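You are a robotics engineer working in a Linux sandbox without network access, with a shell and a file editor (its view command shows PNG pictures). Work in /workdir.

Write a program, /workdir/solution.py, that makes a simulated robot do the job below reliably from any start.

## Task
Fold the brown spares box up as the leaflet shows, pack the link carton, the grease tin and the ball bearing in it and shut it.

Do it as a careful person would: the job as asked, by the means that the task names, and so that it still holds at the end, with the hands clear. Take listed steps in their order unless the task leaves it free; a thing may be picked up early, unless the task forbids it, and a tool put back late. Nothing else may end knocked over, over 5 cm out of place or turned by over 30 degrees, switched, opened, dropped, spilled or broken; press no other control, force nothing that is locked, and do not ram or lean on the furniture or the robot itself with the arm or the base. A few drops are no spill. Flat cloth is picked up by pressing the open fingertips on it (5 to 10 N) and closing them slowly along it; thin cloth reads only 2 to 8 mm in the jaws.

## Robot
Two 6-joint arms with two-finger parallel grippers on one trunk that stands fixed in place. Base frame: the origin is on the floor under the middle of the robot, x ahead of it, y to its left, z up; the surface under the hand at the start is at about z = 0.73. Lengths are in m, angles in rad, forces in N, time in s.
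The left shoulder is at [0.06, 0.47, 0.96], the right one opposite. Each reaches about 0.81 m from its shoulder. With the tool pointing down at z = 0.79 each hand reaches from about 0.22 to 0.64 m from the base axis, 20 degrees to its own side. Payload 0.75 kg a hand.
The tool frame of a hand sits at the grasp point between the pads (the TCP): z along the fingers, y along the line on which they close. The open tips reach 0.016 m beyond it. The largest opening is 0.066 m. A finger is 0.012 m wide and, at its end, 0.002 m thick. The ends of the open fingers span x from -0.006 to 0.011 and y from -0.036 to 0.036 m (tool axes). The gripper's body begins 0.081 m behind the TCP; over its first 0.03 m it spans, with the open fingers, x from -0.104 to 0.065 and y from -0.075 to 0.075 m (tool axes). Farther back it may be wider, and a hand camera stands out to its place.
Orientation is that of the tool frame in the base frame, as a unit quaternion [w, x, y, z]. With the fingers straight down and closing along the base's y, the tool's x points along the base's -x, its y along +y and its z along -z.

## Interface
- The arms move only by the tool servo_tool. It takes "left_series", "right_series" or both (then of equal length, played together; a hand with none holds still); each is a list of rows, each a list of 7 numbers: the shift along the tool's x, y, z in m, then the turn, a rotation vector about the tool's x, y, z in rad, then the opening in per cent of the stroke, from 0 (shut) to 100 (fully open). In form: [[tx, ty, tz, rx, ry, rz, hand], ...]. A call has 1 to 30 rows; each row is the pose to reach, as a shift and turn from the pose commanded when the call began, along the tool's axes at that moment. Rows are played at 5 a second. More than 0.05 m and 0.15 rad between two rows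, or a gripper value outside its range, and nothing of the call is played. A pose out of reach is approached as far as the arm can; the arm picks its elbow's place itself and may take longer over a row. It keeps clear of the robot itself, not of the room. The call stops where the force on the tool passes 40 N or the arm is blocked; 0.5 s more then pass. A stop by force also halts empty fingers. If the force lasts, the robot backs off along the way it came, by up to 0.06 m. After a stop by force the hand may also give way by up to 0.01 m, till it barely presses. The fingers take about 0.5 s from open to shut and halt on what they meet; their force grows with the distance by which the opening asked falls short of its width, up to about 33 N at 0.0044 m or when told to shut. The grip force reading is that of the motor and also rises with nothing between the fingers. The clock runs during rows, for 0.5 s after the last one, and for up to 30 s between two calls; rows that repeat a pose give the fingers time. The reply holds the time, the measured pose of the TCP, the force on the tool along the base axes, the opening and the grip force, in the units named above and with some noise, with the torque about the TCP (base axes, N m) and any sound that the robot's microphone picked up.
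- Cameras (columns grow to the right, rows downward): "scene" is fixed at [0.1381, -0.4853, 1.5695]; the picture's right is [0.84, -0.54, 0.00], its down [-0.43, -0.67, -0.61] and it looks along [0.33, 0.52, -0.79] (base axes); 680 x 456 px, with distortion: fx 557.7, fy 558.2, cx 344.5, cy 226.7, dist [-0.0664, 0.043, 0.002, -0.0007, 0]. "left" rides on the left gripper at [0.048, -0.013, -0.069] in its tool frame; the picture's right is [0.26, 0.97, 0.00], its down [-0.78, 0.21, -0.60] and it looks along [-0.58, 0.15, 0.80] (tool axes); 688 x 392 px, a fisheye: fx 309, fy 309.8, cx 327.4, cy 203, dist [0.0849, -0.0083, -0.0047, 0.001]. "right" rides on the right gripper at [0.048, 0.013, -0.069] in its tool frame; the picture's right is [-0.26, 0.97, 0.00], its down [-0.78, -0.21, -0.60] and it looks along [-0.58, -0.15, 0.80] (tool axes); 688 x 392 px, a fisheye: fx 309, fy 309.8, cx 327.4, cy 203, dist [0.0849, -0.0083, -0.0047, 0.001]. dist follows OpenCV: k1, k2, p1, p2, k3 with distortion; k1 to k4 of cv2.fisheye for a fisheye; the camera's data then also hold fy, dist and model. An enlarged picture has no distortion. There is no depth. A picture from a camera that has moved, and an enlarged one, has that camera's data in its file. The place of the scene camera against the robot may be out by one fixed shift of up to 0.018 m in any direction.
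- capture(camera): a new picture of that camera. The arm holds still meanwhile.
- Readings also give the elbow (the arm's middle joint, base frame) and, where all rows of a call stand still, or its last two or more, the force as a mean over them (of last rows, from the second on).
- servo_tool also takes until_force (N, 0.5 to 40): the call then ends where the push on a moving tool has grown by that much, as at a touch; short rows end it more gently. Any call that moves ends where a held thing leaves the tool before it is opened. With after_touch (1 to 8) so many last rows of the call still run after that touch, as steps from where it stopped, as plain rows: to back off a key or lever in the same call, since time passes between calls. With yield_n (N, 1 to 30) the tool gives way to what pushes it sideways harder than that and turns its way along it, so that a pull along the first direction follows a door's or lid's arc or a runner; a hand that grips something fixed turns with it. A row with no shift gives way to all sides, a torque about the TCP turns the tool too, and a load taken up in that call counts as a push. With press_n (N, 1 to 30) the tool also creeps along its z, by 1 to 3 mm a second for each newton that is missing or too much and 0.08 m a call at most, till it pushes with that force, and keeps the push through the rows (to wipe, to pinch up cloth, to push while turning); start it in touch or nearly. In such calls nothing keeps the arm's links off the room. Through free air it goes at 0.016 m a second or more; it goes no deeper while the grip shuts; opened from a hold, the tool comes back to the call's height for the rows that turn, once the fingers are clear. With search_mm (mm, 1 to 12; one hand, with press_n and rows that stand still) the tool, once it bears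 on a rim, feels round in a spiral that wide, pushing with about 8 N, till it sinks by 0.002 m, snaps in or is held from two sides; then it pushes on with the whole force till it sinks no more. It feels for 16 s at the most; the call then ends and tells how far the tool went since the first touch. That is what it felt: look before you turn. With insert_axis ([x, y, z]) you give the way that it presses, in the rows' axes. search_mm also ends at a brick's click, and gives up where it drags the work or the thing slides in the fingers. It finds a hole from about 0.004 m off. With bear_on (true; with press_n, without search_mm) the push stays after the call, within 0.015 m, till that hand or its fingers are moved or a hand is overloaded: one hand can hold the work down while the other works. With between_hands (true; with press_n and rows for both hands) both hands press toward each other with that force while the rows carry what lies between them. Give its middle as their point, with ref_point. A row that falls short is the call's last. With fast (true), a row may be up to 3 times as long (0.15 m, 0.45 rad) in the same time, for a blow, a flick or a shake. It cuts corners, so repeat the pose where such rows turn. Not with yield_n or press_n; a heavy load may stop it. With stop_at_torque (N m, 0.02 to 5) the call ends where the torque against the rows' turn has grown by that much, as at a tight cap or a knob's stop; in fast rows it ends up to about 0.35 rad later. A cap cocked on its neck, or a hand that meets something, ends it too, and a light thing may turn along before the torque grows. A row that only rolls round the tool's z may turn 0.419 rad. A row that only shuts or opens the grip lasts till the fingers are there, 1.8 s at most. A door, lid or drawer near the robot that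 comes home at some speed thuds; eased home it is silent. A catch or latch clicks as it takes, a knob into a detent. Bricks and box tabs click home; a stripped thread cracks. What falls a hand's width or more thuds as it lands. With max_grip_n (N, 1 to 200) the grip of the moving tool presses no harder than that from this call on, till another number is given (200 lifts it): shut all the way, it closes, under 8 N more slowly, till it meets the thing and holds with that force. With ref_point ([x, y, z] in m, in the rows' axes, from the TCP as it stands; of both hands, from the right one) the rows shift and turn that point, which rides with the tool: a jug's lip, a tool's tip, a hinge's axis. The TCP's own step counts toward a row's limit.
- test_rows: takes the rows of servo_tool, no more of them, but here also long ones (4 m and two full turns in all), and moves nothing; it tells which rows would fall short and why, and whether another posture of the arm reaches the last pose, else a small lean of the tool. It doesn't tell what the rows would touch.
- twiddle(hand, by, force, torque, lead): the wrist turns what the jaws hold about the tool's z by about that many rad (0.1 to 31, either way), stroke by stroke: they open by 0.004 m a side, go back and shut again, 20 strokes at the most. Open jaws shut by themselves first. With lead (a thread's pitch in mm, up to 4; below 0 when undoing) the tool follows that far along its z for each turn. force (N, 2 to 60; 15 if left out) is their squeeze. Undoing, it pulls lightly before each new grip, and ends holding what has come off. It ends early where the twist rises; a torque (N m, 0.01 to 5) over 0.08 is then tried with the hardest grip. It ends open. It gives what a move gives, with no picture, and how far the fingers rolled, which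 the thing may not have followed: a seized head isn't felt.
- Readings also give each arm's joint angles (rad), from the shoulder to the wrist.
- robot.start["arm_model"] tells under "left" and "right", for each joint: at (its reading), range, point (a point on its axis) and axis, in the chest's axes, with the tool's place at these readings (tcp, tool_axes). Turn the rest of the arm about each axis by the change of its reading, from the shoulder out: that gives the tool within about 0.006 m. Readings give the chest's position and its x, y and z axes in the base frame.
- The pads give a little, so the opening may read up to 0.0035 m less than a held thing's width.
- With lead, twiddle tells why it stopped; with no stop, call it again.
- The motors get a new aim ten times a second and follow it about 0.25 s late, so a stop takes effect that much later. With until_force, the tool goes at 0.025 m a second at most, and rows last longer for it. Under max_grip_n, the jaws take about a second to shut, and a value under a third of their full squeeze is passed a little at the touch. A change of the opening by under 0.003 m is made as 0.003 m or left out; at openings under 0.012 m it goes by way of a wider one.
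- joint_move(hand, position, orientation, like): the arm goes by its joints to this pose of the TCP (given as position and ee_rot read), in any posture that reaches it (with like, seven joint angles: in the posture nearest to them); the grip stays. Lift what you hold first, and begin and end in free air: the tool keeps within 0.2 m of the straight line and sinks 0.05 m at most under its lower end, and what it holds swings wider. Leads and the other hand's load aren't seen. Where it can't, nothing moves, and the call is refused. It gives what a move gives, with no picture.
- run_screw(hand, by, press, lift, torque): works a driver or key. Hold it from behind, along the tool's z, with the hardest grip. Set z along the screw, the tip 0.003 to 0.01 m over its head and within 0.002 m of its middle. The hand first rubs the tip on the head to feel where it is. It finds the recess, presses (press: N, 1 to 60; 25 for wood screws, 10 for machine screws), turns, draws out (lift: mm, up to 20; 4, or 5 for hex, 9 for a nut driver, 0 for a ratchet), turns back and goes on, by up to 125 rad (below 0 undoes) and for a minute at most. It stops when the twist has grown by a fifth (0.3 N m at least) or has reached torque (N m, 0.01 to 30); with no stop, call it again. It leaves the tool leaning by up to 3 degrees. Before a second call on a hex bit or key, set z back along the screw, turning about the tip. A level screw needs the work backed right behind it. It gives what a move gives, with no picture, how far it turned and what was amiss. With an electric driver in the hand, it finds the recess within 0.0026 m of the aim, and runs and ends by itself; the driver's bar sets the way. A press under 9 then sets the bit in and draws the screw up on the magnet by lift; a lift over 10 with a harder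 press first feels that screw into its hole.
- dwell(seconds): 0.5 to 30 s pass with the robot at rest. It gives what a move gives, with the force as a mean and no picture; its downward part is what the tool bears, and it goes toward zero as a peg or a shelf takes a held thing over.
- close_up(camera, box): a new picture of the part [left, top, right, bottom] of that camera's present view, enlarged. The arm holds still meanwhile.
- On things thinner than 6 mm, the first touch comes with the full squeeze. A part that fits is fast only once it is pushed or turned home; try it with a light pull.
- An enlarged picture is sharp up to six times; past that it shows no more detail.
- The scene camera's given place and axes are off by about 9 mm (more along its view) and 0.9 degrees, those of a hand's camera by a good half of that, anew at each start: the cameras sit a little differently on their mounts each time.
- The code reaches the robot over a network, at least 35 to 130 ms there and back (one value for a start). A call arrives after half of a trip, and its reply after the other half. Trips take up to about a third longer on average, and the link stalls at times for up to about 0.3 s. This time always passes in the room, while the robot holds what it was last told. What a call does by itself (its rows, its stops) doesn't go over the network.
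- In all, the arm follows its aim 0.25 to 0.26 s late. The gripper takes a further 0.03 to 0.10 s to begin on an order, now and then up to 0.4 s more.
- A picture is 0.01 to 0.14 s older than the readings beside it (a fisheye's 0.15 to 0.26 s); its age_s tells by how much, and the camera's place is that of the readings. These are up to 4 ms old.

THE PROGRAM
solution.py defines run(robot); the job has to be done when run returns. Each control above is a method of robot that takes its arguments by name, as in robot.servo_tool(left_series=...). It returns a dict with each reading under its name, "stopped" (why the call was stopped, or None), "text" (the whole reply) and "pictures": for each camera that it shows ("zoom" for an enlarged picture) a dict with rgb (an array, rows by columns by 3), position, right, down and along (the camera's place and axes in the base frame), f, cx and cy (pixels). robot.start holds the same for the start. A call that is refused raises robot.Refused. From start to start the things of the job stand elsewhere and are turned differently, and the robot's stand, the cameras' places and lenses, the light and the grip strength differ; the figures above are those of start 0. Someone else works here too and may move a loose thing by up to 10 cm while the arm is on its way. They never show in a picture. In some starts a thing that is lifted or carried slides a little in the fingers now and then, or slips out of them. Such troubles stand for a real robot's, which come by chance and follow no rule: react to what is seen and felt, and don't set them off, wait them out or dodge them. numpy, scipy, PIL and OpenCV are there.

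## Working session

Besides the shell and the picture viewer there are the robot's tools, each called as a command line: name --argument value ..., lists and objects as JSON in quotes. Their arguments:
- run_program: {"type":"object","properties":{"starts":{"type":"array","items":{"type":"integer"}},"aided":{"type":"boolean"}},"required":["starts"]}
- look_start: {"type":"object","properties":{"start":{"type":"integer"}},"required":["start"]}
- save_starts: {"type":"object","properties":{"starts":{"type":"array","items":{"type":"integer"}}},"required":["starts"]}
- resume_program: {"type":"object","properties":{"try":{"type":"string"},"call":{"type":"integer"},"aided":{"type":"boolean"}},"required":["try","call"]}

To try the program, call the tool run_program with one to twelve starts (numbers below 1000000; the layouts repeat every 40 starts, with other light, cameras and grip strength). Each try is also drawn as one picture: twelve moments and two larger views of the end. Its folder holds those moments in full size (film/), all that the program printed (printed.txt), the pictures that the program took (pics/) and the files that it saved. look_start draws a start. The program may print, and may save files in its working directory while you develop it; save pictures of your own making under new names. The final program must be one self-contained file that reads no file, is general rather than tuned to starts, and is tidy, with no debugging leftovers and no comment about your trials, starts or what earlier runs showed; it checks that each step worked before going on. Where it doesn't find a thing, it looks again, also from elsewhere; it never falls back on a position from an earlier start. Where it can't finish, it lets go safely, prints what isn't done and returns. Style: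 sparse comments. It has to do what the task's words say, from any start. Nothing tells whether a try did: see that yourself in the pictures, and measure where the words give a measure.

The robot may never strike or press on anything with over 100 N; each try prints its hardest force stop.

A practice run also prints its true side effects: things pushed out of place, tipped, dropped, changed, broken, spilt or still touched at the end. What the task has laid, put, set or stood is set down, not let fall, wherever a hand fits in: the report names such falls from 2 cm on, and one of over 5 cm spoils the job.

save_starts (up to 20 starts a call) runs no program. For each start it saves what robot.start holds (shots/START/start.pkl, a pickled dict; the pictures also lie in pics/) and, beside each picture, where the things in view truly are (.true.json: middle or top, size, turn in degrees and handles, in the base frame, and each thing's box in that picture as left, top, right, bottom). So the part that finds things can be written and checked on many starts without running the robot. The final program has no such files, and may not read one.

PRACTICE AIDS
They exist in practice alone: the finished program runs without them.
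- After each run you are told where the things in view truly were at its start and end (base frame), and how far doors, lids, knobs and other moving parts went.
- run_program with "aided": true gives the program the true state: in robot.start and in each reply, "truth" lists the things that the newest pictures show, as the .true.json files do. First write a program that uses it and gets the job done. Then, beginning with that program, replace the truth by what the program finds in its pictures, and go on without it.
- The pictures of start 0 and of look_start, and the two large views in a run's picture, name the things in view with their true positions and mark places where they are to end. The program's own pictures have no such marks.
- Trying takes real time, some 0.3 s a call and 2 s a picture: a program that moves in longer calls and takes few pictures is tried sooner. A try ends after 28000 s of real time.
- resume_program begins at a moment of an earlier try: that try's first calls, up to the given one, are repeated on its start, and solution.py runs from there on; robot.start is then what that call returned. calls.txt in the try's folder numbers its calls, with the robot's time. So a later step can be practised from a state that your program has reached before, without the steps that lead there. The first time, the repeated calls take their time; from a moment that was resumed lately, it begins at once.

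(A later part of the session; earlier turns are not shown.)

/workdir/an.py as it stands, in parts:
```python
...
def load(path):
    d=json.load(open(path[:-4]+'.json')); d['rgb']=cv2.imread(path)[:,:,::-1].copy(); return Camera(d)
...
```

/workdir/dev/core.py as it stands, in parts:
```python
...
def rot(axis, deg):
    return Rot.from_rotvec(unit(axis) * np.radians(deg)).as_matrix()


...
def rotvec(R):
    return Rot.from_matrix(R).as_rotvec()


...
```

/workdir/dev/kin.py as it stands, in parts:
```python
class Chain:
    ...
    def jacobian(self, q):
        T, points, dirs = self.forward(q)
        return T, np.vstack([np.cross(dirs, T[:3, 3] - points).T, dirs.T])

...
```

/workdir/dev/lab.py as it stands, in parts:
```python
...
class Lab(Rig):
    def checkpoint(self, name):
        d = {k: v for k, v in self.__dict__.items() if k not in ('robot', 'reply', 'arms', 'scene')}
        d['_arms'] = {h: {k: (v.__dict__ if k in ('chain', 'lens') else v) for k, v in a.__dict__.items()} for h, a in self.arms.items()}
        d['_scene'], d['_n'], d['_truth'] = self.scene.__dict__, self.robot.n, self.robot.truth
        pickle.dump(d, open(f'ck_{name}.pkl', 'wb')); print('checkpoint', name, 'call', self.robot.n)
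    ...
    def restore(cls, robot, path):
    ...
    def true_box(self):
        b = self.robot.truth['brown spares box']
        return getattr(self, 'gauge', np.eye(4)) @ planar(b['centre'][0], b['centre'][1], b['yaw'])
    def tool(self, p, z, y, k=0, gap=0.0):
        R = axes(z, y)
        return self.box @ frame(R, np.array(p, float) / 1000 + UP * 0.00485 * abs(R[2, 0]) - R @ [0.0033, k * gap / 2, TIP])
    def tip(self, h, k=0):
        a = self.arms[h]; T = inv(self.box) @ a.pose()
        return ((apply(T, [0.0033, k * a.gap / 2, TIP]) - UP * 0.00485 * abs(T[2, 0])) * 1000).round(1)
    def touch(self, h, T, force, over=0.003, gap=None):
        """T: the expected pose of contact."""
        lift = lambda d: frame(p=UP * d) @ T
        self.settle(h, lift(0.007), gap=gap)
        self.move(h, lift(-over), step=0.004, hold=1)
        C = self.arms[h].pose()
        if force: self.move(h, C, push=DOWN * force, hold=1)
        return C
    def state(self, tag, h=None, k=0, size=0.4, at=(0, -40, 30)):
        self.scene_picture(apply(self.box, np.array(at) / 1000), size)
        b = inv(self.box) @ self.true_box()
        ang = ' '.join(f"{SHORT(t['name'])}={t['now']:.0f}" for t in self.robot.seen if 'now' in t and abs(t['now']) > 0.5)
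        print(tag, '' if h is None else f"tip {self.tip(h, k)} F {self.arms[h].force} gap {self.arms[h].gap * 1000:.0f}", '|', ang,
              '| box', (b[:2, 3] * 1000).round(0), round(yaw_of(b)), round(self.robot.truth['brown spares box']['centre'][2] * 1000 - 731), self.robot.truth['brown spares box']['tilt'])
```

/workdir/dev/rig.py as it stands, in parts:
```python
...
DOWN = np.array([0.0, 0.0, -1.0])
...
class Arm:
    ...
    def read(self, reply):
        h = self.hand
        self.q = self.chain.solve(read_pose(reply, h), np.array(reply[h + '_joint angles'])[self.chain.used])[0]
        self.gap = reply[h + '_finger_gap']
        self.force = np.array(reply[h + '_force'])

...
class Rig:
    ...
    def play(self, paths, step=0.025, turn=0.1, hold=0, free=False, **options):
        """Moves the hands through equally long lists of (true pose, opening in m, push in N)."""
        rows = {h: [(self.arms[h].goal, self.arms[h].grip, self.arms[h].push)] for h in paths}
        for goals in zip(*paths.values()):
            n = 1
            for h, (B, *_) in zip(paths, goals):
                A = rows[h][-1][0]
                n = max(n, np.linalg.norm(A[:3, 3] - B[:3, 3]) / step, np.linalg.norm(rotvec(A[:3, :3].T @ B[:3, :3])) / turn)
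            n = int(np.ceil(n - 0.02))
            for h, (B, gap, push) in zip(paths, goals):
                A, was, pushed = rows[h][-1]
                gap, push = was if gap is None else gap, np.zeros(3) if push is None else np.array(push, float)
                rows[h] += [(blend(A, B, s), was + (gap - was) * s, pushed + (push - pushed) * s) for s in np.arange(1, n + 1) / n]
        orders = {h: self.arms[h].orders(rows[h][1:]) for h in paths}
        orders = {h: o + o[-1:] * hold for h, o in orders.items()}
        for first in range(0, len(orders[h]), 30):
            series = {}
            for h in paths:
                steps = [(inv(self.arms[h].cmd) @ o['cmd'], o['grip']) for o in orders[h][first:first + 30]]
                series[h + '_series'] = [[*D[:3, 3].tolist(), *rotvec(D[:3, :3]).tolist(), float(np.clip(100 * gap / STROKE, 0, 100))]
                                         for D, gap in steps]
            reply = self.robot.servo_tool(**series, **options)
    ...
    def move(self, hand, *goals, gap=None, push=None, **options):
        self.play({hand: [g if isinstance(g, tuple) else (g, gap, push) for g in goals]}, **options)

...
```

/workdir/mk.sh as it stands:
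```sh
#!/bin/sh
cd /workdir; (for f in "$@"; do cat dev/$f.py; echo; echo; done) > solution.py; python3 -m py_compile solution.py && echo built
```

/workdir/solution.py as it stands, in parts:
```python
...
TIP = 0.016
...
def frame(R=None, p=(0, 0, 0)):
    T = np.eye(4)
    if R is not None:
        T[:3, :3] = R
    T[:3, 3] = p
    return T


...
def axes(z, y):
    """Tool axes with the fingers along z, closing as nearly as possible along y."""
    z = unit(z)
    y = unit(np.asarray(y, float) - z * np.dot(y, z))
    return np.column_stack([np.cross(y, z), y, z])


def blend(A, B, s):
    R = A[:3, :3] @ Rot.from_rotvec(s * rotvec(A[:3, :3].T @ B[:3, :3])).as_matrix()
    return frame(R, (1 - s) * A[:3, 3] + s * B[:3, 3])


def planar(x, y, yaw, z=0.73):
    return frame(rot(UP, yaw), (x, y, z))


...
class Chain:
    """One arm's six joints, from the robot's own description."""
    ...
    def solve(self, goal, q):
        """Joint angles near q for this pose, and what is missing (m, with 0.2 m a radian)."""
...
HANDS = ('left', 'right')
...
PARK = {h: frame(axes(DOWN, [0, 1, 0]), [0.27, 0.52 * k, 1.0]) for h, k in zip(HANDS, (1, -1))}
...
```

View /workdir/pics/m.png

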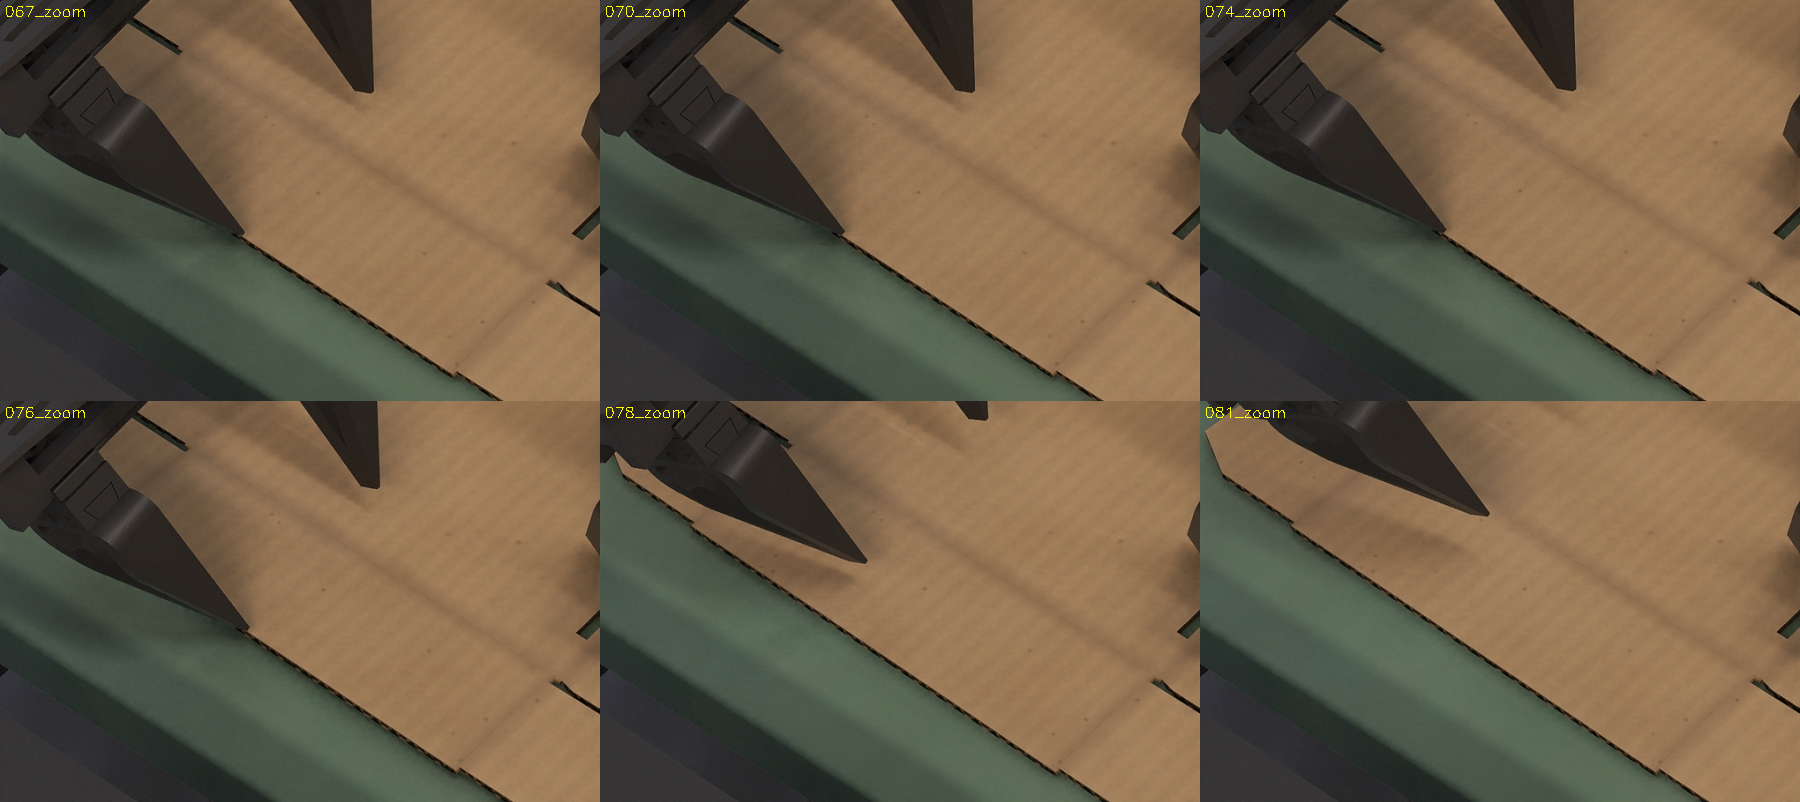

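```bash
cd /workdir && cat > dev/e12.py <<'EOF'
def run(robot):
    g = Lab.restore(robot, '/workdir/runs/015_start12/ck_cal.pkl')
    X = g.box[:3, 0]
    t = np.radians(50)
    zr, yr = [0, np.sin(t), -np.cos(t)], [-1, 0, 0]
    H = lambda z: g.tool([30, -10, z], zr, yr)
    g.move('right', H(100), free=True); g.touch('right', H(3), 18)
    print(g.tip('right', 1), g.tip('right', -1), g.arms['right'].force)
    R = rot([0, 1, 0], -12)
    zl, yl = R @ [0, 0, -1], R @ [1, 0, 0]
    P = lambda x, z, gap=0.066: g.tool([x, 30, z], zl, yl, -1, gap)
    g.move('left', P(-135, 100), free=True); g.touch('left', P(-135, 0), 0)
    z0 = g.tip('left', -1)[2]; print(g.tip('left', -1), g.arms['left'].force)
    g.checkpoint('a')
    a = g.arms['left']
    def S(tag):
        g.state(tag, 'left', -1, 0.2, (-110, 20, 10)); print('     ', ((a.q_cmd - a.q) * 1000).round(), a.lean.round(1))
    g.move('left', P(-135, z0), hold=1)
    g.move('right', g.arms['right'].goal, push=DOWN * 18 - X * 5)
    g.move('left', P(-130, z0), push=X * 8 + DOWN * 2, step=0.003, hold=1); S('edge')
    for up in (2, 4, 6, 8, 10, 13, 16, 20):
        g.move('left', P(-130 + up * 0.3, z0 + up), push=X * 8, hold=1); S(up)
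    g.move('left', P(-150, 20)); S('off')
EOF
./mk.sh core model vision kin rig calib lab e12
```

```text
built
```

resume_program --try "015_start12" --call 39 --aided true

```text
start 12: the program crashed; ended at 73 s after 6 calls; force stops 0; side effects: none; picture: runs/018_start12/film.png
truly, at the start (base frame, m): brown spares box middle [0.421, 0.032, 0.731], turned -1.0 degrees; link carton middle [0.562, -0.223, 0.739], turned -148.0 degrees; brown spares box inside top [0.421, 0.034, 0.733], turned -1.0 degrees; grease tin middle [0.316, -0.218, 0.739], turned 109.0 degrees; ball bearing middle [0.461, -0.201, 0.739], turned -28.0 degrees; brown spares box left side middle [0.314, 0.034, 0.731], turned to 0.0 degrees (shut 90.0, open 0.0); brown spares box left back ear middle [0.316, 0.145, 0.731], turned to 0.0 degrees (shut 90.0, open 0.0); brown spares box back wall middle [0.423, 0.144, 0.731], turned to -0.0 degrees (shut 90.0, open 0.0); wheel fork middle [0.404, -0.439, 0.751], turned -88.0 degrees; brown spares box left front ear middle [0.312, -0.078, 0.731], turned to -0.0 degrees (shut 90.0, open 0.0); brown spares box left lid wing middle [0.329, 0.255, 0.731], turned to 0.0 degrees (shut 90.0, open 0.0); brown spares box inner wall middle [0.417, -0.136, 0.731], turned to 0.0 degrees (shut 90.0, open 0.0); brown spares box front wall middle [0.418, -0.08, 0.731], turned to -0.0 degrees (shut 90.0, open 0.0); brown spares box lid middle [0.425, 0.25, 0.731], turned to 0.0 degrees (shut 90.0, open 0.0); wheel fork middle [0.274, -0.437, 0.751], turned -92.0 degrees; wheel fork middle [0.404, -0.509, 0.751], turned -93.0 degrees
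truly, at the end (base frame, m): brown spares box middle [0.421, 0.032, 0.732], turned -1.0 degrees; link carton middle [0.562, -0.223, 0.739], turned -148.0 degrees; brown spares box inside top [0.421, 0.034, 0.733], turned -1.0 degrees; grease tin middle [0.316, -0.218, 0.739], turned 109.0 degrees; ball bearing middle [0.461, -0.201, 0.739], turned -28.0 degrees; brown spares box right side middle [0.527, 0.03, 0.731], turned to -0.0 degrees (shut 90.0, open 0.0); brown spares box front wall middle [0.418, -0.08, 0.732], turned to 0.0 degrees (shut 90.0, open 0.0); brown spares box right front ear middle [0.525, -0.083, 0.732], turned to 0.0 degrees (shut 90.0, open 0.0); brown spares box wall top middle [0.418, -0.108, 0.732], turned to -0.0 degrees (shut 90.0, open 0.0); brown spares box back wall middle [0.423, 0.144, 0.731], turned to -0.0 degrees (shut 90.0, open 0.0); brown spares box left side middle [0.314, 0.034, 0.731], turned to -0.0 degrees (shut 90.0, open 0.0); brown spares box inner wall middle [0.417, -0.136, 0.732], turned to -0.0 degrees (shut 90.0, open 0.0); brown spares box right back ear middle [0.529, 0.141, 0.732], turned to 0.0 degrees (shut 90.0, open 0.0); brown spares box left front ear middle [0.312, -0.078, 0.732], turned to 0.0 degrees (shut 90.0, open 0.0); brown spares box left back ear middle [0.317, 0.145, 0.732], turned to 0.0 degrees (shut 90.0, open 0.0); box leaflet middle [0.654, 0.125, 0.873], turned -92.0 degrees
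truly, parts that move: brown spares box left side turns from 90 (shut) to 0 (open) degrees: 0 at the start, 0 to 0 on the way, -0 at the end; brown spares box left back ear turns from 90 (shut) to 0 (open) degrees: 0 at the start, 0 to 0 on the way, 0 at the end; brown spares box back wall turns from 90 (shut) to 0 (open) degrees: -0 at the start, -0 to -0 on the way, -0 at the end; brown spares box left front ear turns from 90 (shut) to 0 (open) degrees: -0 at the start, -0 to -0 on the way, 0 at the end; brown spares box left lid wing turns from 90 (shut) to 0 (open) degrees: 0 at the start, 0 to 0 on the way, 0 at the end; brown spares box inner wall turns from 90 (shut) to 0 (open) degrees: 0 at the start, 0 to 0 on the way, -0 at the end; brown spares box front wall turns from 90 (shut) to 0 (open) degrees: -0 at the start, -0 to -0 on the way, 0 at the end; brown spares box lid turns from 90 (shut) to 0 (open) degrees: 0 at the start, 0 to 0 on the way, 0 at the end
Traceback (most recent call last):
  File "solution.py", line 777, in run
    g.move('right', H(100), free=True); g.touch('right', H(3), 18)
                                        ~~~~~~~^^^^^^^^^^^^^^^^^^^
  File "solution.py", line 761, in touch
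    if force: self.move(h, C, push=DOWN * force, hold=1)
              ~~~~~~~~~^^^^^^^^^^^^^^^^^^^^^^^^^^^^^^^^^
  File "solution.py", line 545, in move
    self.play({hand: [g if isinstance(g, tuple) else (g, gap, push) for g in goals]}, **options)
    ~~~~~~~~~^^^^^^^^^^^^^^^^^^^^^^^^^^^^^^^^^^^^^^^^^^^^^^^^^^^^^^^^^^^^^^^^^^^^^^^^^^^^^^^^^^^
  File "solution.py", line 532, in play
    reply = self.robot.servo_tool(**series, **options)
  File "solution.py", line 720, in call
    r = getattr(self._r, name)(**kw); self.n += 1; self._note(r, name, kw)
Refused: row 1 steps farther than a row can; nothing moved
```

```bash
cd /workdir && cat > kt.py <<'EOF'
import pickle,numpy as np,sys
from solution import *
np.set_printoptions(suppress=True,linewidth=200,precision=2)
st=pickle.load(open('shots/12/start.pkl','rb'))
C={h:Chain(st,h) for h in HANDS}
Q0={h:C[h].solve(PARK[h],np.array(st[h+'_joint angles'])[C[h].used])[0] for h in HANDS}
def ik(h,T):
    q=Q0[h]
    for s in np.linspace(0,1,12): q,m=C[h].solve(blend(PARK[h],T,s),q)
    return q,round(m,4)
def tool(box,p,z,y,k=0,gap=0.0):
    R=axes(z,y); return box@frame(R,np.array(p,float)/1000-R@[0.0033,k*gap/2,TIP])
if __name__=='__main__':
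    box=planar(0.429,0.032,-1)
    for t in (30,40,50):
      for z in (100,3):
        t_=np.radians(t); print(t,z,ik('right',tool(box,[30,-10,z],[0,np.sin(t_),-np.cos(t_)],[-1,0,0])))
EOF
python3 kt.py; cat runs/018_start12/calls.txt | tail -7
```

```text
30 100 (array([ 0.77,  0.87,  1.  ,  0.45,  0.93, -0.99]), np.float64(0.0))
30 3 (array([ 0.77,  1.04,  1.02,  0.53,  0.77, -1.11]), np.float64(0.0))
40 100 (array([ 0.73,  0.82,  1.18,  0.74,  0.77, -1.27]), np.float64(0.0002))
40 3 (array([ 0.73,  1.01,  1.17,  0.89,  0.65, -1.46]), np.float64(0.0))
50 100 (array([ 0.69,  0.8 ,  1.31,  1.1 ,  0.71, -1.62]), np.float64(0.0002))
50 3 (array([ 0.69,  1.01,  1.26,  1.29,  0.65, -1.87]), np.float64(0.0))
38 61.5 s servo_tool
39 63.4 s close_up
40 68.8 s servo_tool
41 70.4 s servo_tool
42 71.1 s servo_tool
43 71.9 s servo_tool
44 73.2 s servo_tool
```

```bash
cd /workdir && python3 - <<'EOF'
s=open('dev/rig.py').read()
old=s[s.index("        for goals in zip(*paths.values()):"):s.index("        orders = {h: self.arms[h].orders")]
new='''        for goals in zip(*paths.values()):
            legs = {h: (rows[h][-1], (T, rows[h][-1][1] if gap is None else gap, np.zeros(3) if push is None else np.array(push, float)))
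                    for h, (T, gap, push) in zip(paths, goals)}
            n = max(max(np.linalg.norm(A[:3, 3] - B[:3, 3]) / step, np.linalg.norm(rotvec(A[:3, :3].T @ B[:3, :3])) / turn, 0.1)
                    + np.linalg.norm(f - e) / 6 for (A, _, e), (B, _, f) in legs.values())
            n = int(np.ceil(n - 0.02))
            for h, ((A, a, e), (B, b, f)) in legs.items():
                rows[h] += [(blend(A, B, s), a + (b - a) * s, e + (f - e) * s) for s in np.arange(1, n + 1) / n]
'''
s=s.replace(old,new)
open('dev/rig.py','w').write(s)
s=open('dev/e12.py').read()
s=s.replace("a.lean.round(1))","a.lean.round(1), (a.chain.jacobian(a.q)[1].T @ np.r_[a.force, g.reply['left_ft_torque']]).round(1))")
open('dev/e12.py','w').write(s)
EOF
./mk.sh core model vision kin rig calib lab e12
```

```text
built
```

resume_program --try "015_start12" --call 39 --aided true

```text
start 12: the program ran to its end; ended at 96 s after 32 calls; force stops 0; side effects: spares box is still touched; picture: runs/019_start12/film.png
truly, at the start (base frame, m): brown spares box middle [0.421, 0.032, 0.731], turned -1.0 degrees; link carton middle [0.562, -0.223, 0.739], turned -148.0 degrees; brown spares box inside top [0.421, 0.034, 0.733], turned -1.0 degrees; grease tin middle [0.316, -0.218, 0.739], turned 109.0 degrees; ball bearing middle [0.461, -0.201, 0.739], turned -28.0 degrees; brown spares box left side middle [0.314, 0.034, 0.731], turned to 0.0 degrees (shut 90.0, open 0.0); brown spares box left back ear middle [0.316, 0.145, 0.731], turned to 0.0 degrees (shut 90.0, open 0.0); brown spares box back wall middle [0.423, 0.144, 0.731], turned to -0.0 degrees (shut 90.0, open 0.0); wheel fork middle [0.404, -0.439, 0.751], turned -88.0 degrees; brown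 spares box left front ear middle [0.312, -0.078, 0.731], turned to -0.0 degrees (shut 90.0, open 0.0); brown spares box left lid wing middle [0.329, 0.255, 0.731], turned to 0.0 degrees (shut 90.0, open 0.0); brown spares box inner wall middle [0.417, -0.136, 0.731], turned to 0.0 degrees (shut 90.0, open 0.0); brown spares box front wall middle [0.418, -0.08, 0.731], turned to -0.0 degrees (shut 90.0, open 0.0); brown spares box lid middle [0.425, 0.25, 0.731], turned to 0.0 degrees (shut 90.0, open 0.0); wheel fork middle [0.274, -0.437, 0.751], turned -92.0 degrees; wheel fork middle [0.404, -0.509, 0.751], turned -93.0 degrees
truly, at the end (base frame, m): brown spares box middle [0.424, 0.033, 0.731], turned -2.0 degrees; link carton middle [0.562, -0.223, 0.739], turned -148.0 degrees; brown spares box inside top [0.424, 0.034, 0.733], turned -2.0 degrees; grease tin middle [0.316, -0.218, 0.739], turned 109.0 degrees; ball bearing middle [0.461, -0.201, 0.739], turned -28.0 degrees; brown spares box left side middle [0.318, 0.037, 0.732], turned to 0.9 degrees (shut 90.0, open 0.0); brown spares box left back ear middle [0.322, 0.148, 0.732], turned to 0.0 degrees (shut 90.0, open 0.0); brown spares box right side middle [0.531, 0.029, 0.732], turned to 0.0 degrees (shut 90.0, open 0.0); brown spares box front wall middle [0.42, -0.079, 0.732], turned to 0.1 degrees (shut 90.0, open 0.0); brown spares box back wall middle [0.429, 0.144, 0.731], turned to 0.0 degrees (shut 90.0, open 0.0); brown spares box wall top middle [0.419, -0.107, 0.732], turned to -0.0 degrees (shut 90.0, open 0.0); brown spares box left front ear middle [0.314, -0.076, 0.732], turned to 0.0 degrees (shut 90.0, open 0.0); brown spares box right front ear middle [0.527, -0.084, 0.732],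 turned to 0.0 degrees (shut 90.0, open 0.0); brown spares box right back ear middle [0.535, 0.14, 0.732], turned to 0.0 degrees (shut 90.0, open 0.0); brown spares box inner wall middle [0.418, -0.135, 0.732], turned to -0.0 degrees (shut 90.0, open 0.0); brown spares box left lid wing middle [0.337, 0.258, 0.731], turned to -0.0 degrees (shut 90.0, open 0.0)
truly, parts that move: brown spares box left side turns from 90 (shut) to 0 (open) degrees: 0 at the start, 0 to 4.5 on the way, 0.9 at the end; brown spares box left back ear turns from 90 (shut) to 0 (open) degrees: 0 at the start, 0 to 0 on the way, 0 at the end; brown spares box back wall turns from 90 (shut) to 0 (open) degrees: -0 at the start, -0 to -0 on the way, 0 at the end; brown spares box left front ear turns from 90 (shut) to 0 (open) degrees: -0 at the start, -0 to -0 on the way, 0 at the end; brown spares box left lid wing turns from 90 (shut) to 0 (open) degrees: 0 at the start, 0 to 0 on the way, -0 at the end; brown spares box inner wall turns from 90 (shut) to 0 (open) degrees: 0 at the start, 0 to 0 on the way, -0 at the end; brown spares box front wall turns from 90 (shut) to 0 (open) degrees: -0 at the start, -0 to 0.1 on the way, 0.1 at the end; brown spares box lid turns from 90 (shut) to 0 (open) degrees: 0 at the start, 0 to 0 on the way, 0 at the end
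[-1.5 -8.1  2.8] [64.4 -8.7  2.9] [-0.5 -0.9 22.7]
[-135.1   29.1    0.3] [-2.9  7.9 11.4]
checkpoint a call 49
edge tip [-130.    29.4    0.3] F [-12.9   6.3   8.5] gap 66 |  | box [0. 0.] 0 0 0
      [-53.  -3. -25. -20.  -8.   3.] [-1.   1.  -1.  -1.  -0.7 -1. ] [ 3.6 -1.5  2.8  1.4  2.  -0.1]
2 tip [-130.    29.4    0.2] F [-11.5   5.5  -0.4] gap 66 |  | box [0. 0.] 0 0 0
      [-54. -25. -25. -19. -10.   2.] [-1. -1. -1. -1. -1.  1.] [ 3.3  2.5  4.2  1.4  1.8 -0.1]
4 tip [-129.8   29.4    0.4] F [-11.5   2.3  -1.2] gap 66 |  | box [0. 0.] 0 0 0
      [-55. -30. -24. -20.  -9.  -5.] [-1. -1. -1. -1. -1. -1.] [ 4.1  2.2  3.3  1.6  1.1 -0. ]
6 tip [-129.6   29.5    0.6] F [-11.2   1.8  -2.2] gap 66 | Lside=1 | box [0. 0.] 0 0 0
      [-56. -32. -28. -17.  -1.  -8.] [-1. -1. -1. -1. -1. -1.] [ 4.1  2.5  3.3  1.6  1.  -0. ]
8 tip [-127.7   31.     1.8] F [-9.  -0.2 -3.2] gap 66 | Lside=1 | box [2. 0.] -1 0 0
      [-51. -36. -22. -20.  -2.  -2.] [-1. -1. -1. -1.  1. -1.] [3.6 2.4 2.4 1.5 0.5 0.1]
10 tip [-127.6   31.     2.1] F [-7.2 -4.5 -2.4] gap 66 | Lside=2 | box [2. 0.] -1 0 0
      [-52. -39. -15. -21.  -3.   0.] [-1.  -1.  -0.1 -1.  -0.7 -0.9] [ 4.1  1.1  0.5  1.3 -0.4  0. ]
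13 tip [-126.6   32.4    5. ] F [-7.6 -2.6 -3. ] gap 66 | Lside=4 | box [3. 1.] -1 0 0
      [-50. -38. -19. -21.   0.   0.] [-1.  -1.  -0.5 -1.   1.  -1. ] [ 3.7  1.7  1.2  1.4 -0.1  0.1]
16 tip [-99.7  44.1  13.1] F [-0.6  0.4 -2.3] gap 66 | Lside=1 | box [3. 1.] -1 0 0
      [  4. -33. -15.  -6.  -3.   2.] [-1.  -1.  -1.  -1.   1.  -0.8] [0.1 1.2 0.8 0.2 0.1 0.1]
20 tip [-102.9   44.    16.2] F [ 2.  -1.1 -1.7] gap 66 | Lside=1 | box [3. 1.] -1 0 0
      [  8. -30.  -5.  -3.   1.   0.] [ 1. -1.  1. -1.  1. -1.] [-0.4  0.4 -0.4 -0.2 -0.4 -0. ]
off tip [-151.5   30.9   12.7] F [ 2.6 -3.3 -1.2] gap 66 | Lside=1 | box [3. 1.] -1 0 0
      [  9. -34.   4.  -4.  -4.  15.] [ 1. -1.  1.  1. -1.  1.] [-0.2 -0.2 -1.2 -0.2 -0.7 -0.1]
```

```bash
cd /workdir && cat > dev/e13.py <<'EOF'
def run(robot):
    g = Lab.restore(robot, '/workdir/runs/015_start12/ck_cal.pkl')
    a = g.arms['left']
    def P(phi, gap, x=-70, z=3):
        R = rot([0, 1, 0], phi) @ rot([1, 0, 0], -10)
        return g.tool([x, 0, z], R @ [0, 0, -1], R @ [1, 0, 0], 1, gap)
    def S(tag):
        g.state(tag, 'left', 1, 0.25, (-90, 0, 20)); print('      outer', g.tip('left', -1), 'grip', g.reply['left_grip_force'])
    g.move('left', P(-2, 0.066, z=100), free=True); g.touch('left', P(-2, 0.066), 15); S('down')
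    g.checkpoint('a')
    g.move('left', P(-2, 0.056, -72), gap=0.056, push=DOWN * 15, hold=2); S('shut')
    for phi in (5, 12, 25, 40):
        gap = np.sqrt(50**2 + 9.5**2 + 2 * 50 * 9.5 * np.cos(np.radians(phi * 1.17))) / 1000 - 0.0035
        g.move('left', P(phi, gap, -72), gap=gap, push=DOWN * 15, turn=0.06, hold=1); S(phi)
    g.move('left', P(40, 0.066, -72), gap=0.066, push=DOWN * 10, hold=2); S('open')
    g.checkpoint('b')
EOF
./mk.sh core model vision kin rig calib lab e13
```

```text
built
```

resume_program --try "015_start12" --call 39 --aided true

```text
start 12: the program ran to its end; ended at 83 s after 19 calls; force stops 0; side effects: spares box left side is still touched; picture: runs/020_start12/film.png
truly, at the start (base frame, m): brown spares box middle [0.421, 0.032, 0.731], turned -1.0 degrees; link carton middle [0.562, -0.223, 0.739], turned -148.0 degrees; brown spares box inside top [0.421, 0.034, 0.733], turned -1.0 degrees; grease tin middle [0.316, -0.218, 0.739], turned 109.0 degrees; ball bearing middle [0.461, -0.201, 0.739], turned -28.0 degrees; brown spares box left side middle [0.314, 0.034, 0.731], turned to 0.0 degrees (shut 90.0, open 0.0); brown spares box left back ear middle [0.316, 0.145, 0.731], turned to 0.0 degrees (shut 90.0, open 0.0); brown spares box back wall middle [0.423, 0.144, 0.731], turned to -0.0 degrees (shut 90.0, open 0.0); wheel fork middle [0.404, -0.439, 0.751], turned -88.0 degrees; brown spares box left front ear middle [0.312, -0.078, 0.731], turned to -0.0 degrees (shut 90.0, open 0.0); brown spares box left lid wing middle [0.329, 0.255, 0.731], turned to 0.0 degrees (shut 90.0, open 0.0); brown spares box inner wall middle [0.417, -0.136, 0.731], turned to 0.0 degrees (shut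 90.0, open 0.0); brown spares box front wall middle [0.418, -0.08, 0.731], turned to -0.0 degrees (shut 90.0, open 0.0); brown spares box lid middle [0.425, 0.25, 0.731], turned to 0.0 degrees (shut 90.0, open 0.0); wheel fork middle [0.274, -0.437, 0.751], turned -92.0 degrees; wheel fork middle [0.404, -0.509, 0.751], turned -93.0 degrees
truly, at the end (base frame, m): brown spares box middle [0.433, 0.032, 0.732], turned -1.0 degrees; link carton middle [0.562, -0.223, 0.739], turned -148.0 degrees; brown spares box inside top [0.433, 0.033, 0.733], turned -1.0 degrees; grease tin middle [0.316, -0.218, 0.739], turned 109.0 degrees; ball bearing middle [0.461, -0.201, 0.739], turned -28.0 degrees; brown spares box left side middle [0.327, 0.033, 0.737], turned to 13.3 degrees (shut 90.0, open 0.0); brown spares box left front ear middle [0.326, -0.079, 0.737], turned to 0.0 degrees (shut 90.0, open 0.0); brown spares box left back ear middle [0.329, 0.144, 0.737], turned to 0.0 degrees (shut 90.0, open 0.0); brown spares box front wall middle [0.431, -0.08, 0.732], turned to 0.1 degrees (shut 90.0, open 0.0); brown spares box back wall middle [0.435, 0.143, 0.732], turned to 0.1 degrees (shut 90.0, open 0.0); brown spares box wall top middle [0.431, -0.109, 0.732], turned to -0.0 degrees (shut 90.0, open 0.0); brown spares box inner wall middle [0.431, -0.137, 0.732], turned to -0.0 degrees (shut 90.0, open 0.0); brown spares box right side middle [0.54, 0.03, 0.732], turned to 0.0 degrees (shut 90.0, open 0.0); brown spares box left lid wing middle [0.34, 0.254, 0.732], turned to 0.0 degrees (shut 90.0, open 0.0); brown spares box right front ear middle [0.538, -0.082, 0.732], turned to 0.0 degrees (shut 90.0, open 0.0); brown spares box right back ear middle [0.541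, 0.141, 0.732], turned to 0.0 degrees (shut 90.0, open 0.0)
truly, parts that move: brown spares box left side turns from 90 (shut) to 0 (open) degrees: 0 at the start, 0 to 32.3 on the way, 13.3 at the end; brown spares box left back ear turns from 90 (shut) to 0 (open) degrees: 0 at the start, 0 to 0 on the way, 0 at the end; brown spares box back wall turns from 90 (shut) to 0 (open) degrees: -0 at the start, -0 to 0.1 on the way, 0.1 at the end; brown spares box left front ear turns from 90 (shut) to 0 (open) degrees: -0 at the start, -0 to -0 on the way, 0 at the end; brown spares box left lid wing turns from 90 (shut) to 0 (open) degrees: 0 at the start, 0 to 0 on the way, 0 at the end; brown spares box inner wall turns from 90 (shut) to 0 (open) degrees: 0 at the start, 0 to 0 on the way, -0 at the end; brown spares box front wall turns from 90 (shut) to 0 (open) degrees: -0 at the start, -0 to 0.1 on the way, 0.1 at the end; brown spares box lid turns from 90 (shut) to 0 (open) degrees: 0 at the start, 0 to 0 on the way, 0 at the end
down tip [-67.   -2.8   3.3] F [-0.2 -4.  18.1] gap 66 |  | box [0. 0.] 0 0 0
      outer [-132.9   -3.     0.6] grip 0.0
checkpoint a call 46
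shut tip [-71.   -2.8   3.2] F [ 0.  -4.9 17.5] gap 60 |  | box [-1. -0.] 0 0 0
      outer [-130.7   -2.6    0.8] grip 13.2
5 tip [-70.7  -3.1   2.9] F [-3.5  2.1 17.6] gap 59 | Lside=9 | box [-1. -0.] 0 0 0
      outer [-129.9   -2.9    8.2] grip 12.3
12 tip [-70.6  -3.    3.4] F [-3.5  2.8 19. ] gap 59 | Lside=17 | box [0. 0.] 0 0 0
      outer [-128.2   -2.6   15.3] grip 9.9
25 tip [-70.4  -3.2   3.7] F [-3.6  2.6 19.7] gap 58 | Lside=32 | box [0. 0.] 0 0 0
      outer [-122.7   -2.5   27.6] grip 6.1
40 tip [-74.7  -2.8   4.9] F [-5.2  3.4 19.4] gap 51 | Lside=14 | box [9. 1.] 0 1 0
      outer [-113.7   -2.4   38.1] grip 0.1
open tip [-71.5  -3.1   4.6] F [ 4.1 -5.  12. ] gap 65 | Lside=13 | box [12.  0.] 0 1 0
      outer [-121.1   -2.5   46.2] grip 0.1
checkpoint b call 58
```

```bash
cd /workdir && cat > dev/e13.py <<'EOF'
def run(robot):
    g = Lab.restore(robot, '/workdir/runs/020_start12/ck_a.pkl')
    a = g.arms['left']
    def P(phi, gap, x=-72, z=3):
        R = rot([0, 1, 0], phi) @ rot([1, 0, 0], -10)
        return g.tool([x, 0, z], R @ [0, 0, -1], R @ [1, 0, 0], 1, gap)
    def S(tag):
        g.state(tag, 'left', 1, 0.25, (-90, 0, 20)); print('      outer', g.tip('left', -1), 'grip', g.reply['left_grip_force'])
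    D = DOWN * 15
    g.move('left', P(-2, 0.06), gap=0, push=D, hold=4, max_grip_n=10); S('shut')
    g.move('left', *[P(phi, gap) for phi, gap in ((20, 0.058), (40, 0.056))], gap=0, push=D, turn=0.07, hold=1); S(40)
    g.move('left', P(40, 0.066), gap=0.066, push=D, hold=2); S('open')
    g.move('left', P(20, 0.066), P(0, 0.066), gap=0.066, push=D); S('back')
    g.checkpoint('b')
    g.move('left', P(0, 0.055), gap=0, push=D, hold=4); S('shut')
    g.move('left', P(0, a.gap), push=D, hold=2); S('shut')
    g.move('left', P(20, a.gap), P(40, a.gap), push=D, turn=0.07, hold=1); S(40)
    g.move('left', P(40, 0.066), gap=0.066, push=D, hold=2); S('open')
    g.move('left', P(20, 0.066), P(0, 0.066), gap=0.066, push=D); S('back')
    g.checkpoint('c')
    g.move('left', P(0, 0.04), gap=0, push=D, hold=4); S('shut')
    g.move('left', P(0, a.gap), push=D, hold=2); S('shut')
    g.checkpoint('d')
EOF
./mk.sh core model vision kin rig calib lab e13
```

```text
built
```

resume_program --try "020_start12" --call 46 --aided true

```text
start 12: the program ran to its end; ended at 94 s after 22 calls; force stops 0; side effects: spares box is still touched; spares box left side is still touched; picture: runs/021_start12/film.png
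truly, at the start (base frame, m): brown spares box middle [0.421, 0.032, 0.731], turned -1.0 degrees; link carton middle [0.562, -0.223, 0.739], turned -148.0 degrees; brown spares box inside top [0.421, 0.034, 0.733], turned -1.0 degrees; grease tin middle [0.316, -0.218, 0.739], turned 109.0 degrees; ball bearing middle [0.461, -0.201, 0.739], turned -28.0 degrees; brown spares box left side middle [0.314, 0.034, 0.731], turned to 0.0 degrees (shut 90.0, open 0.0); brown spares box left back ear middle [0.316, 0.145, 0.731], turned to 0.0 degrees (shut 90.0, open 0.0); brown spares box back wall middle [0.423, 0.144, 0.731], turned to -0.0 degrees (shut 90.0, open 0.0); wheel fork middle [0.404, -0.439, 0.751], turned -88.0 degrees; brown spares box left front ear middle [0.312, -0.078, 0.731], turned to -0.0 degrees (shut 90.0, open 0.0); brown spares box left lid wing middle [0.329, 0.255, 0.731], turned to 0.0 degrees (shut 90.0, open 0.0); brown spares box inner wall middle [0.417, -0.136, 0.731], turned to 0.0 degrees (shut 90.0, open 0.0); brown spares box front wall middle [0.418, -0.08, 0.731], turned to -0.0 degrees (shut 90.0, open 0.0); brown spares box lid middle [0.425, 0.25, 0.731], turned to 0.0 degrees (shut 90.0, open 0.0); wheel fork middle [0.274, -0.437, 0.751], turned -92.0 degrees; wheel fork middle [0.404, -0.509, 0.751], turned -93.0 degrees
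truly, at the end (base frame, m): brown spares box middle [0.427, 0.029, 0.731], turned -1.0 degrees; link carton middle [0.562, -0.223, 0.739], turned -148.0 degrees; brown spares box inside top [0.427, 0.031, 0.733], turned -1.0 degrees; grease tin middle [0.316, -0.218, 0.739], turned 109.0 degrees; ball bearing middle [0.461, -0.201, 0.739], turned -28.0 degrees; brown spares box left side middle [0.323, 0.032, 0.743], turned to 27.8 degrees (shut 90.0, open 0.0); brown spares box left front ear middle [0.321, -0.081, 0.743], turned to 0.0 degrees (shut 90.0, open 0.0); brown spares box left back ear middle [0.325, 0.143, 0.743], turned to 0.0 degrees (shut 90.0, open 0.0); brown spares box front wall middle [0.424, -0.082, 0.732], turned to 0.1 degrees (shut 90.0, open 0.0); brown spares box back wall middle [0.429, 0.141, 0.732], turned to 0.0 degrees (shut 90.0, open 0.0); brown spares box wall top middle [0.424, -0.111, 0.732], turned to -0.0 degrees (shut 90.0, open 0.0); brown spares box inner wall middle [0.423, -0.139, 0.732], turned to -0.0 degrees (shut 90.0, open 0.0); brown spares box right side middle [0.533, 0.027, 0.732], turned to 0.0 degrees (shut 90.0, open 0.0); brown spares box left lid wing middle [0.335, 0.253, 0.732], turned to 0.0 degrees (shut 90.0, open 0.0); brown spares box right front ear middle [0.531, -0.085, 0.732], turned to 0.2 degrees (shut 90.0, open 0.0); brown spares box right back ear middle [0.535, 0.138, 0.732], turned to 0.1 degrees (shut 90.0, open 0.0)
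truly, parts that move: brown spares box left side turns from 90 (shut) to 0 (open) degrees: 0 at the start, 0 to 61.1 on the way, 27.8 at the end; brown spares box left back ear turns from 90 (shut) to 0 (open) degrees: 0 at the start, 0 to 0 on the way, 0 at the end; brown spares box back wall turns from 90 (shut) to 0 (open) degrees: -0 at the start, -0 to 0.1 on the way, 0 at the end; brown spares box left front ear turns from 90 (shut) to 0 (open) degrees: -0 at the start, -0 to -0 on the way, 0 at the end; brown spares box left lid wing turns from 90 (shut) to 0 (open) degrees: 0 at the start, 0 to 0 on the way, 0 at the end; brown spares box inner wall turns from 90 (shut) to 0 (open) degrees: 0 at the start, 0 to 0 on the way, -0 at the end; brown spares box front wall turns from 90 (shut) to 0 (open) degrees: -0 at the start, -0 to 0.1 on the way, 0.1 at the end; brown spares box lid turns from 90 (shut) to 0 (open) degrees: 0 at the start, 0 to 0 on the way, 0 at the end
shut tip [-68.5  -2.7   3.2] F [ 1.7 -5.6 15.5] gap 63 |  | box [-1. -0.] 0 0 0
      outer [-131.1   -2.8    0.5] grip 7.3
40 tip [-74.8  -3.    4.8] F [-4.   1.2 19.3] gap 51 | Lside=48 | box [-1. -0.] 0 0 0
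      outer [-114.2   -2.7   37.9] grip 5.0
open tip [-75.5  -3.2   4.3] F [-2.5  0.3 22.3] gap 64 | Lside=20 | box [ 1. -1.] 0 0 0
      outer [-124.2   -2.7   45.2] grip 0.0
back tip [-76.7  -2.6   3.1] F [-1.3 -1.  16.1] gap 66 | Lside=20 | box [ 1. -1.] 0 0 0
      outer [-142.2   -2.3    3.4] grip 0.1
checkpoint b call 54
shut tip [-77.6  -2.5   3.1] F [-2.8 -0.8 17.7] gap 49 | Lside=20 | box [ 0. -1.] 0 0 0
      outer [-126.7   -1.7    2.8] grip 7.7
shut tip [-77.6  -2.5   3.1] F [-2.8 -0.1 21.4] gap 49 | Lside=20 | box [ 0. -1.] 0 0 0
      outer [-126.7   -1.7    2.8] grip 7.7
40 tip [-80.2  -3.4   4.5] F [-6.   5.6 20.9] gap 44 | Lside=61 | box [ 0. -1.] 0 0 0
      outer [-113.5   -2.7   32.7] grip 9.8
open tip [-75.6  -4.7   4.5] F [ 1.  -4.5 17.7] gap 64 | Lside=28 | box [ 4. -2.] 0 0 0
      outer [-124.3   -4.5   45.4] grip 0.2
back tip [-76.2  -3.9   3. ] F [-0.6 -1.4 15.1] gap 65 | Lside=28 | box [ 4. -2.] 0 0 0
      outer [-141.5   -3.4    3.1] grip 0.1
checkpoint c call 64
shut tip [-75.3  -4.5   3.4] F [-5.2  1.4 18.1] gap 43 | Lside=28 | box [ 6. -3.] 0 1 0
      outer [-118.1   -3.6    3.4] grip 8.9
shut tip [-75.3  -4.3   3.4] F [-0.5 -2.7 18.1] gap 43 | Lside=28 | box [ 6. -3.] 0 0 0
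      outer [-117.9   -3.6    3.2] grip 9.0
checkpoint d call 68
```

```bash
cd /workdir && cat > dev/e14.py <<'EOF'
def run(robot):
    g = Lab.restore(robot, '/workdir/runs/021_start12/ck_c.pkl')
    g.state('start'); g.box = g.true_box()
    t = np.radians(50)
    zr, yr = [0, np.sin(t), -np.cos(t)], [-1, 0, 0]
    H = lambda z: g.tool([40, -60, z], zr, yr)
    g.move('right', H(100), free=True); g.touch('right', H(3), 15)
    R = rot([0, 1, 0], -10) @ rot([1, 0, 0], -15)
    def P(th, r=44, off=0, gap=0.0):
        a = np.radians(th); n = np.array([-np.sin(a), 0, -np.cos(a)])
        return g.tool(np.array([-81.5 - r * np.cos(a), 30, 1.5 + r * np.sin(a)]) + n * off, R @ [0, 0, -1], R @ [1, 0, 0], -1, gap)
    S = lambda tag: g.state(tag, 'left', -1, 0.3, (-70, 0, 20))
    g.move('left', P(0, 62, -12, 0.066), gap=0.066)
    g.move('left', *[P(th, 48, 0, 0.066) for th in (15, 30, 45, 60, 75, 90)], step=0.01, hold=1); S(90)
    g.move('left', P(90, 90, 0, 0.066)); S('off')
    g.move('left', P(90, 90, 0, 0), gap=0)
    for top, wait in ((90, 10), (120, 0), (150, 0), (175, 0), (175, 10)):
        g.move('left', P(60, 85), P(30, 70), P(30, 50), step=0.02)
        g.move('left', *[P(th, 44, 4) for th in np.linspace(45, top, 7)], step=0.012, hold=1)
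        if wait: g.robot.dwell(seconds=wait)
        S(top)
        g.move('left', *[P(th, 44, 4) for th in np.linspace(top, 50, 5)], P(50, 85), step=0.015); S('off')
    g.robot.dwell(seconds=15); S('later')
    g.checkpoint('a')
EOF
./mk.sh core model vision kin rig calib lab e14
```

```text
built
```

resume_program --try "021_start12" --call 64 --aided true

```text
start 12: the program ran to its end; ended at 182 s after 42 calls; force stops 0; side effects: spares box is still touched; picture: runs/022_start12/film.png
truly, at the start (base frame, m): brown spares box middle [0.421, 0.032, 0.731], turned -1.0 degrees; link carton middle [0.562, -0.223, 0.739], turned -148.0 degrees; brown spares box inside top [0.421, 0.034, 0.733], turned -1.0 degrees; grease tin middle [0.316, -0.218, 0.739], turned 109.0 degrees; ball bearing middle [0.461, -0.201, 0.739], turned -28.0 degrees; brown spares box left side middle [0.314, 0.034, 0.731], turned to 0.0 degrees (shut 90.0, open 0.0); brown spares box left back ear middle [0.316, 0.145, 0.731], turned to 0.0 degrees (shut 90.0, open 0.0); brown spares box back wall middle [0.423, 0.144, 0.731], turned to -0.0 degrees (shut 90.0, open 0.0); wheel fork middle [0.404, -0.439, 0.751], turned -88.0 degrees; brown spares box left front ear middle [0.312, -0.078, 0.731], turned to -0.0 degrees (shut 90.0, open 0.0); brown spares box left lid wing middle [0.329, 0.255, 0.731], turned to 0.0 degrees (shut 90.0, open 0.0); brown spares box inner wall middle [0.417, -0.136, 0.731], turned to 0.0 degrees (shut 90.0, open 0.0); brown spares box front wall middle [0.418, -0.08, 0.731], turned to -0.0 degrees (shut 90.0, open 0.0); brown spares box lid middle [0.425, 0.25, 0.731], turned to 0.0 degrees (shut 90.0, open 0.0);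 wheel fork middle [0.274, -0.437, 0.751], turned -92.0 degrees; wheel fork middle [0.404, -0.509, 0.751], turned -93.0 degrees
truly, at the end (base frame, m): brown spares box middle [0.433, 0.028, 0.731], turned -2.0 degrees; link carton middle [0.562, -0.223, 0.739], turned -148.0 degrees; brown spares box inside top [0.433, 0.03, 0.733], turned -2.0 degrees; grease tin middle [0.316, -0.218, 0.739], turned 109.0 degrees; ball bearing middle [0.461, -0.201, 0.739], turned -28.0 degrees; brown spares box front wall middle [0.428, -0.083, 0.732], turned to 0.5 degrees (shut 90.0, open 0.0); brown spares box wall top middle [0.427, -0.112, 0.732], turned to 0.0 degrees (shut 90.0, open 0.0); brown spares box right front ear middle [0.535, -0.089, 0.732], turned to 0.2 degrees (shut 90.0, open 0.0); brown spares box left side middle [0.354, 0.032, 0.757], turned to 95.0 degrees (shut 90.0, open 0.0); brown spares box right side middle [0.54, 0.024, 0.732], turned to 0.1 degrees (shut 90.0, open 0.0); brown spares box left back ear middle [0.34, 0.137, 0.758], turned to -41.3 degrees (shut 90.0, open 0.0); brown spares box inner wall middle [0.426, -0.14, 0.732], turned to -0.0 degrees (shut 90.0, open 0.0); brown spares box left front ear middle [0.33, -0.072, 0.758], turned to -41.3 degrees (shut 90.0, open 0.0); brown spares box back wall middle [0.438, 0.14, 0.732], turned to 0.1 degrees (shut 90.0, open 0.0); brown spares box right back ear middle [0.544, 0.135, 0.732], turned to 0.1 degrees (shut 90.0, open 0.0); brown spares box left lid wing middle [0.346, 0.254, 0.732], turned to 0.0 degrees (shut 90.0, open 0.0)
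truly, parts that move: brown spares box left side turns from 90 (shut) to 0 (open) degrees: 0 at the start, 0 to 159.3 on the way, 95 at the end; brown spares box left back ear turns from 90 (shut) to 0 (open) degrees: 0 at the start, -73.5 to 0 on the way, -41.3 at the end; brown spares box back wall turns from 90 (shut) to 0 (open) degrees: -0 at the start, -0 to 0.1 on the way, 0.1 at the end; brown spares box left front ear turns from 90 (shut) to 0 (open) degrees: -0 at the start, -73.5 to -0 on the way, -41.3 at the end; brown spares box left lid wing turns from 90 (shut) to 0 (open) degrees: 0 at the start, 0 to 0 on the way, 0 at the end; brown spares box inner wall turns from 90 (shut) to 0 (open) degrees: 0 at the start, 0 to 0 on the way, -0 at the end; brown spares box front wall turns from 90 (shut) to 0 (open) degrees: -0 at the start, -0 to 0.6 on the way, 0.5 at the end; brown spares box lid turns from 90 (shut) to 0 (open) degrees: 0 at the start, -0.1 to 0 on the way, -0.1 at the end
start  | Lside=28 | box [ 4. -2.] 0 0 0
90 tip [-88.4  28.9  47.8] F [-5.7  3.5  0.2] gap 66 | Lside=81 | box [1. 1.] -1 1 0
off tip [-78.9  31.9  86.7] F [ 0.6 -0.5 -1.8] gap 66 | Lside=39 | box [3. 2.] -2 0 0
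90 tip [-83.8  29.   47. ] F [-1.8  3.3  1.3] gap 0 | Lside=38 | box [3. 2.] -2 0 0
off tip [-136.9   32.5   61.8] F [ 1.5 -1.8 -1.6] gap 0 | Lside=35 | box [3. 2.] -2 0 0
120 tip [-69.2  24.5  44.1] F [-7.   3.2  2.6] gap 0 | Lside=105 | box [3. 2.] -2 0 0
off tip [-136.    31.9   62.1] F [ 1.5 -3.6 -1.3] gap 0 | Lside=52 | box [3. 2.] -2 0 0
150 tip [-48.5  24.2  31.4] F [-6.2  5.6  6.5] gap 0 | Lside=137 Lbackear=-5 Lfrontear=-5 | box [3. 2.] -2 0 0
off tip [-136.5   31.9   62.1] F [ 1.5 -3.1 -1.3] gap 0 | Lside=71 Lbackear=-1 Lfrontear=-1 | box [3. 2.] -2 0 0
175 tip [-38.9  22.6  24.3] F [-10.6  11.2  19.7] gap 0 | Lside=149 frontwall=1 Lbackear=-33 Lfrontear=-33 | box [ 7. -1.] -1 0 0
off tip [-136.4   30.7   61.9] F [ 3.2 -2.6 -2.7] gap 0 | frontwall=1 Lside=79 Lbackear=-21 Lfrontear=-21 | box [ 7. -1.] -1 0 0
175 tip [-37.7  24.2  20.5] F [-9.7  9.8 15.4] gap 0 | Lside=159 Lbackear=-74 Lfrontear=-74 | box [ 8. -2.] -1 0 0
off tip [-134.7   32.1   61.6] F [ 2.1 -2.7 -1.3] gap 0 | Lside=95 Lbackear=-41 Lfrontear=-41 | box [ 8. -2.] -1 0 0
later tip [-134.7   32.1   61.6] F [ 2.1 -2.7 -1.3] gap 0 | Lside=95 Lbackear=-41 Lfrontear=-41 | box [ 8. -2.] -1 0 0
checkpoint a call 106
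```

```bash
cd /workdir && python3 mont.py - 1,3,5,7,9,11 3 600 zoom
```

```text
(no output)
```

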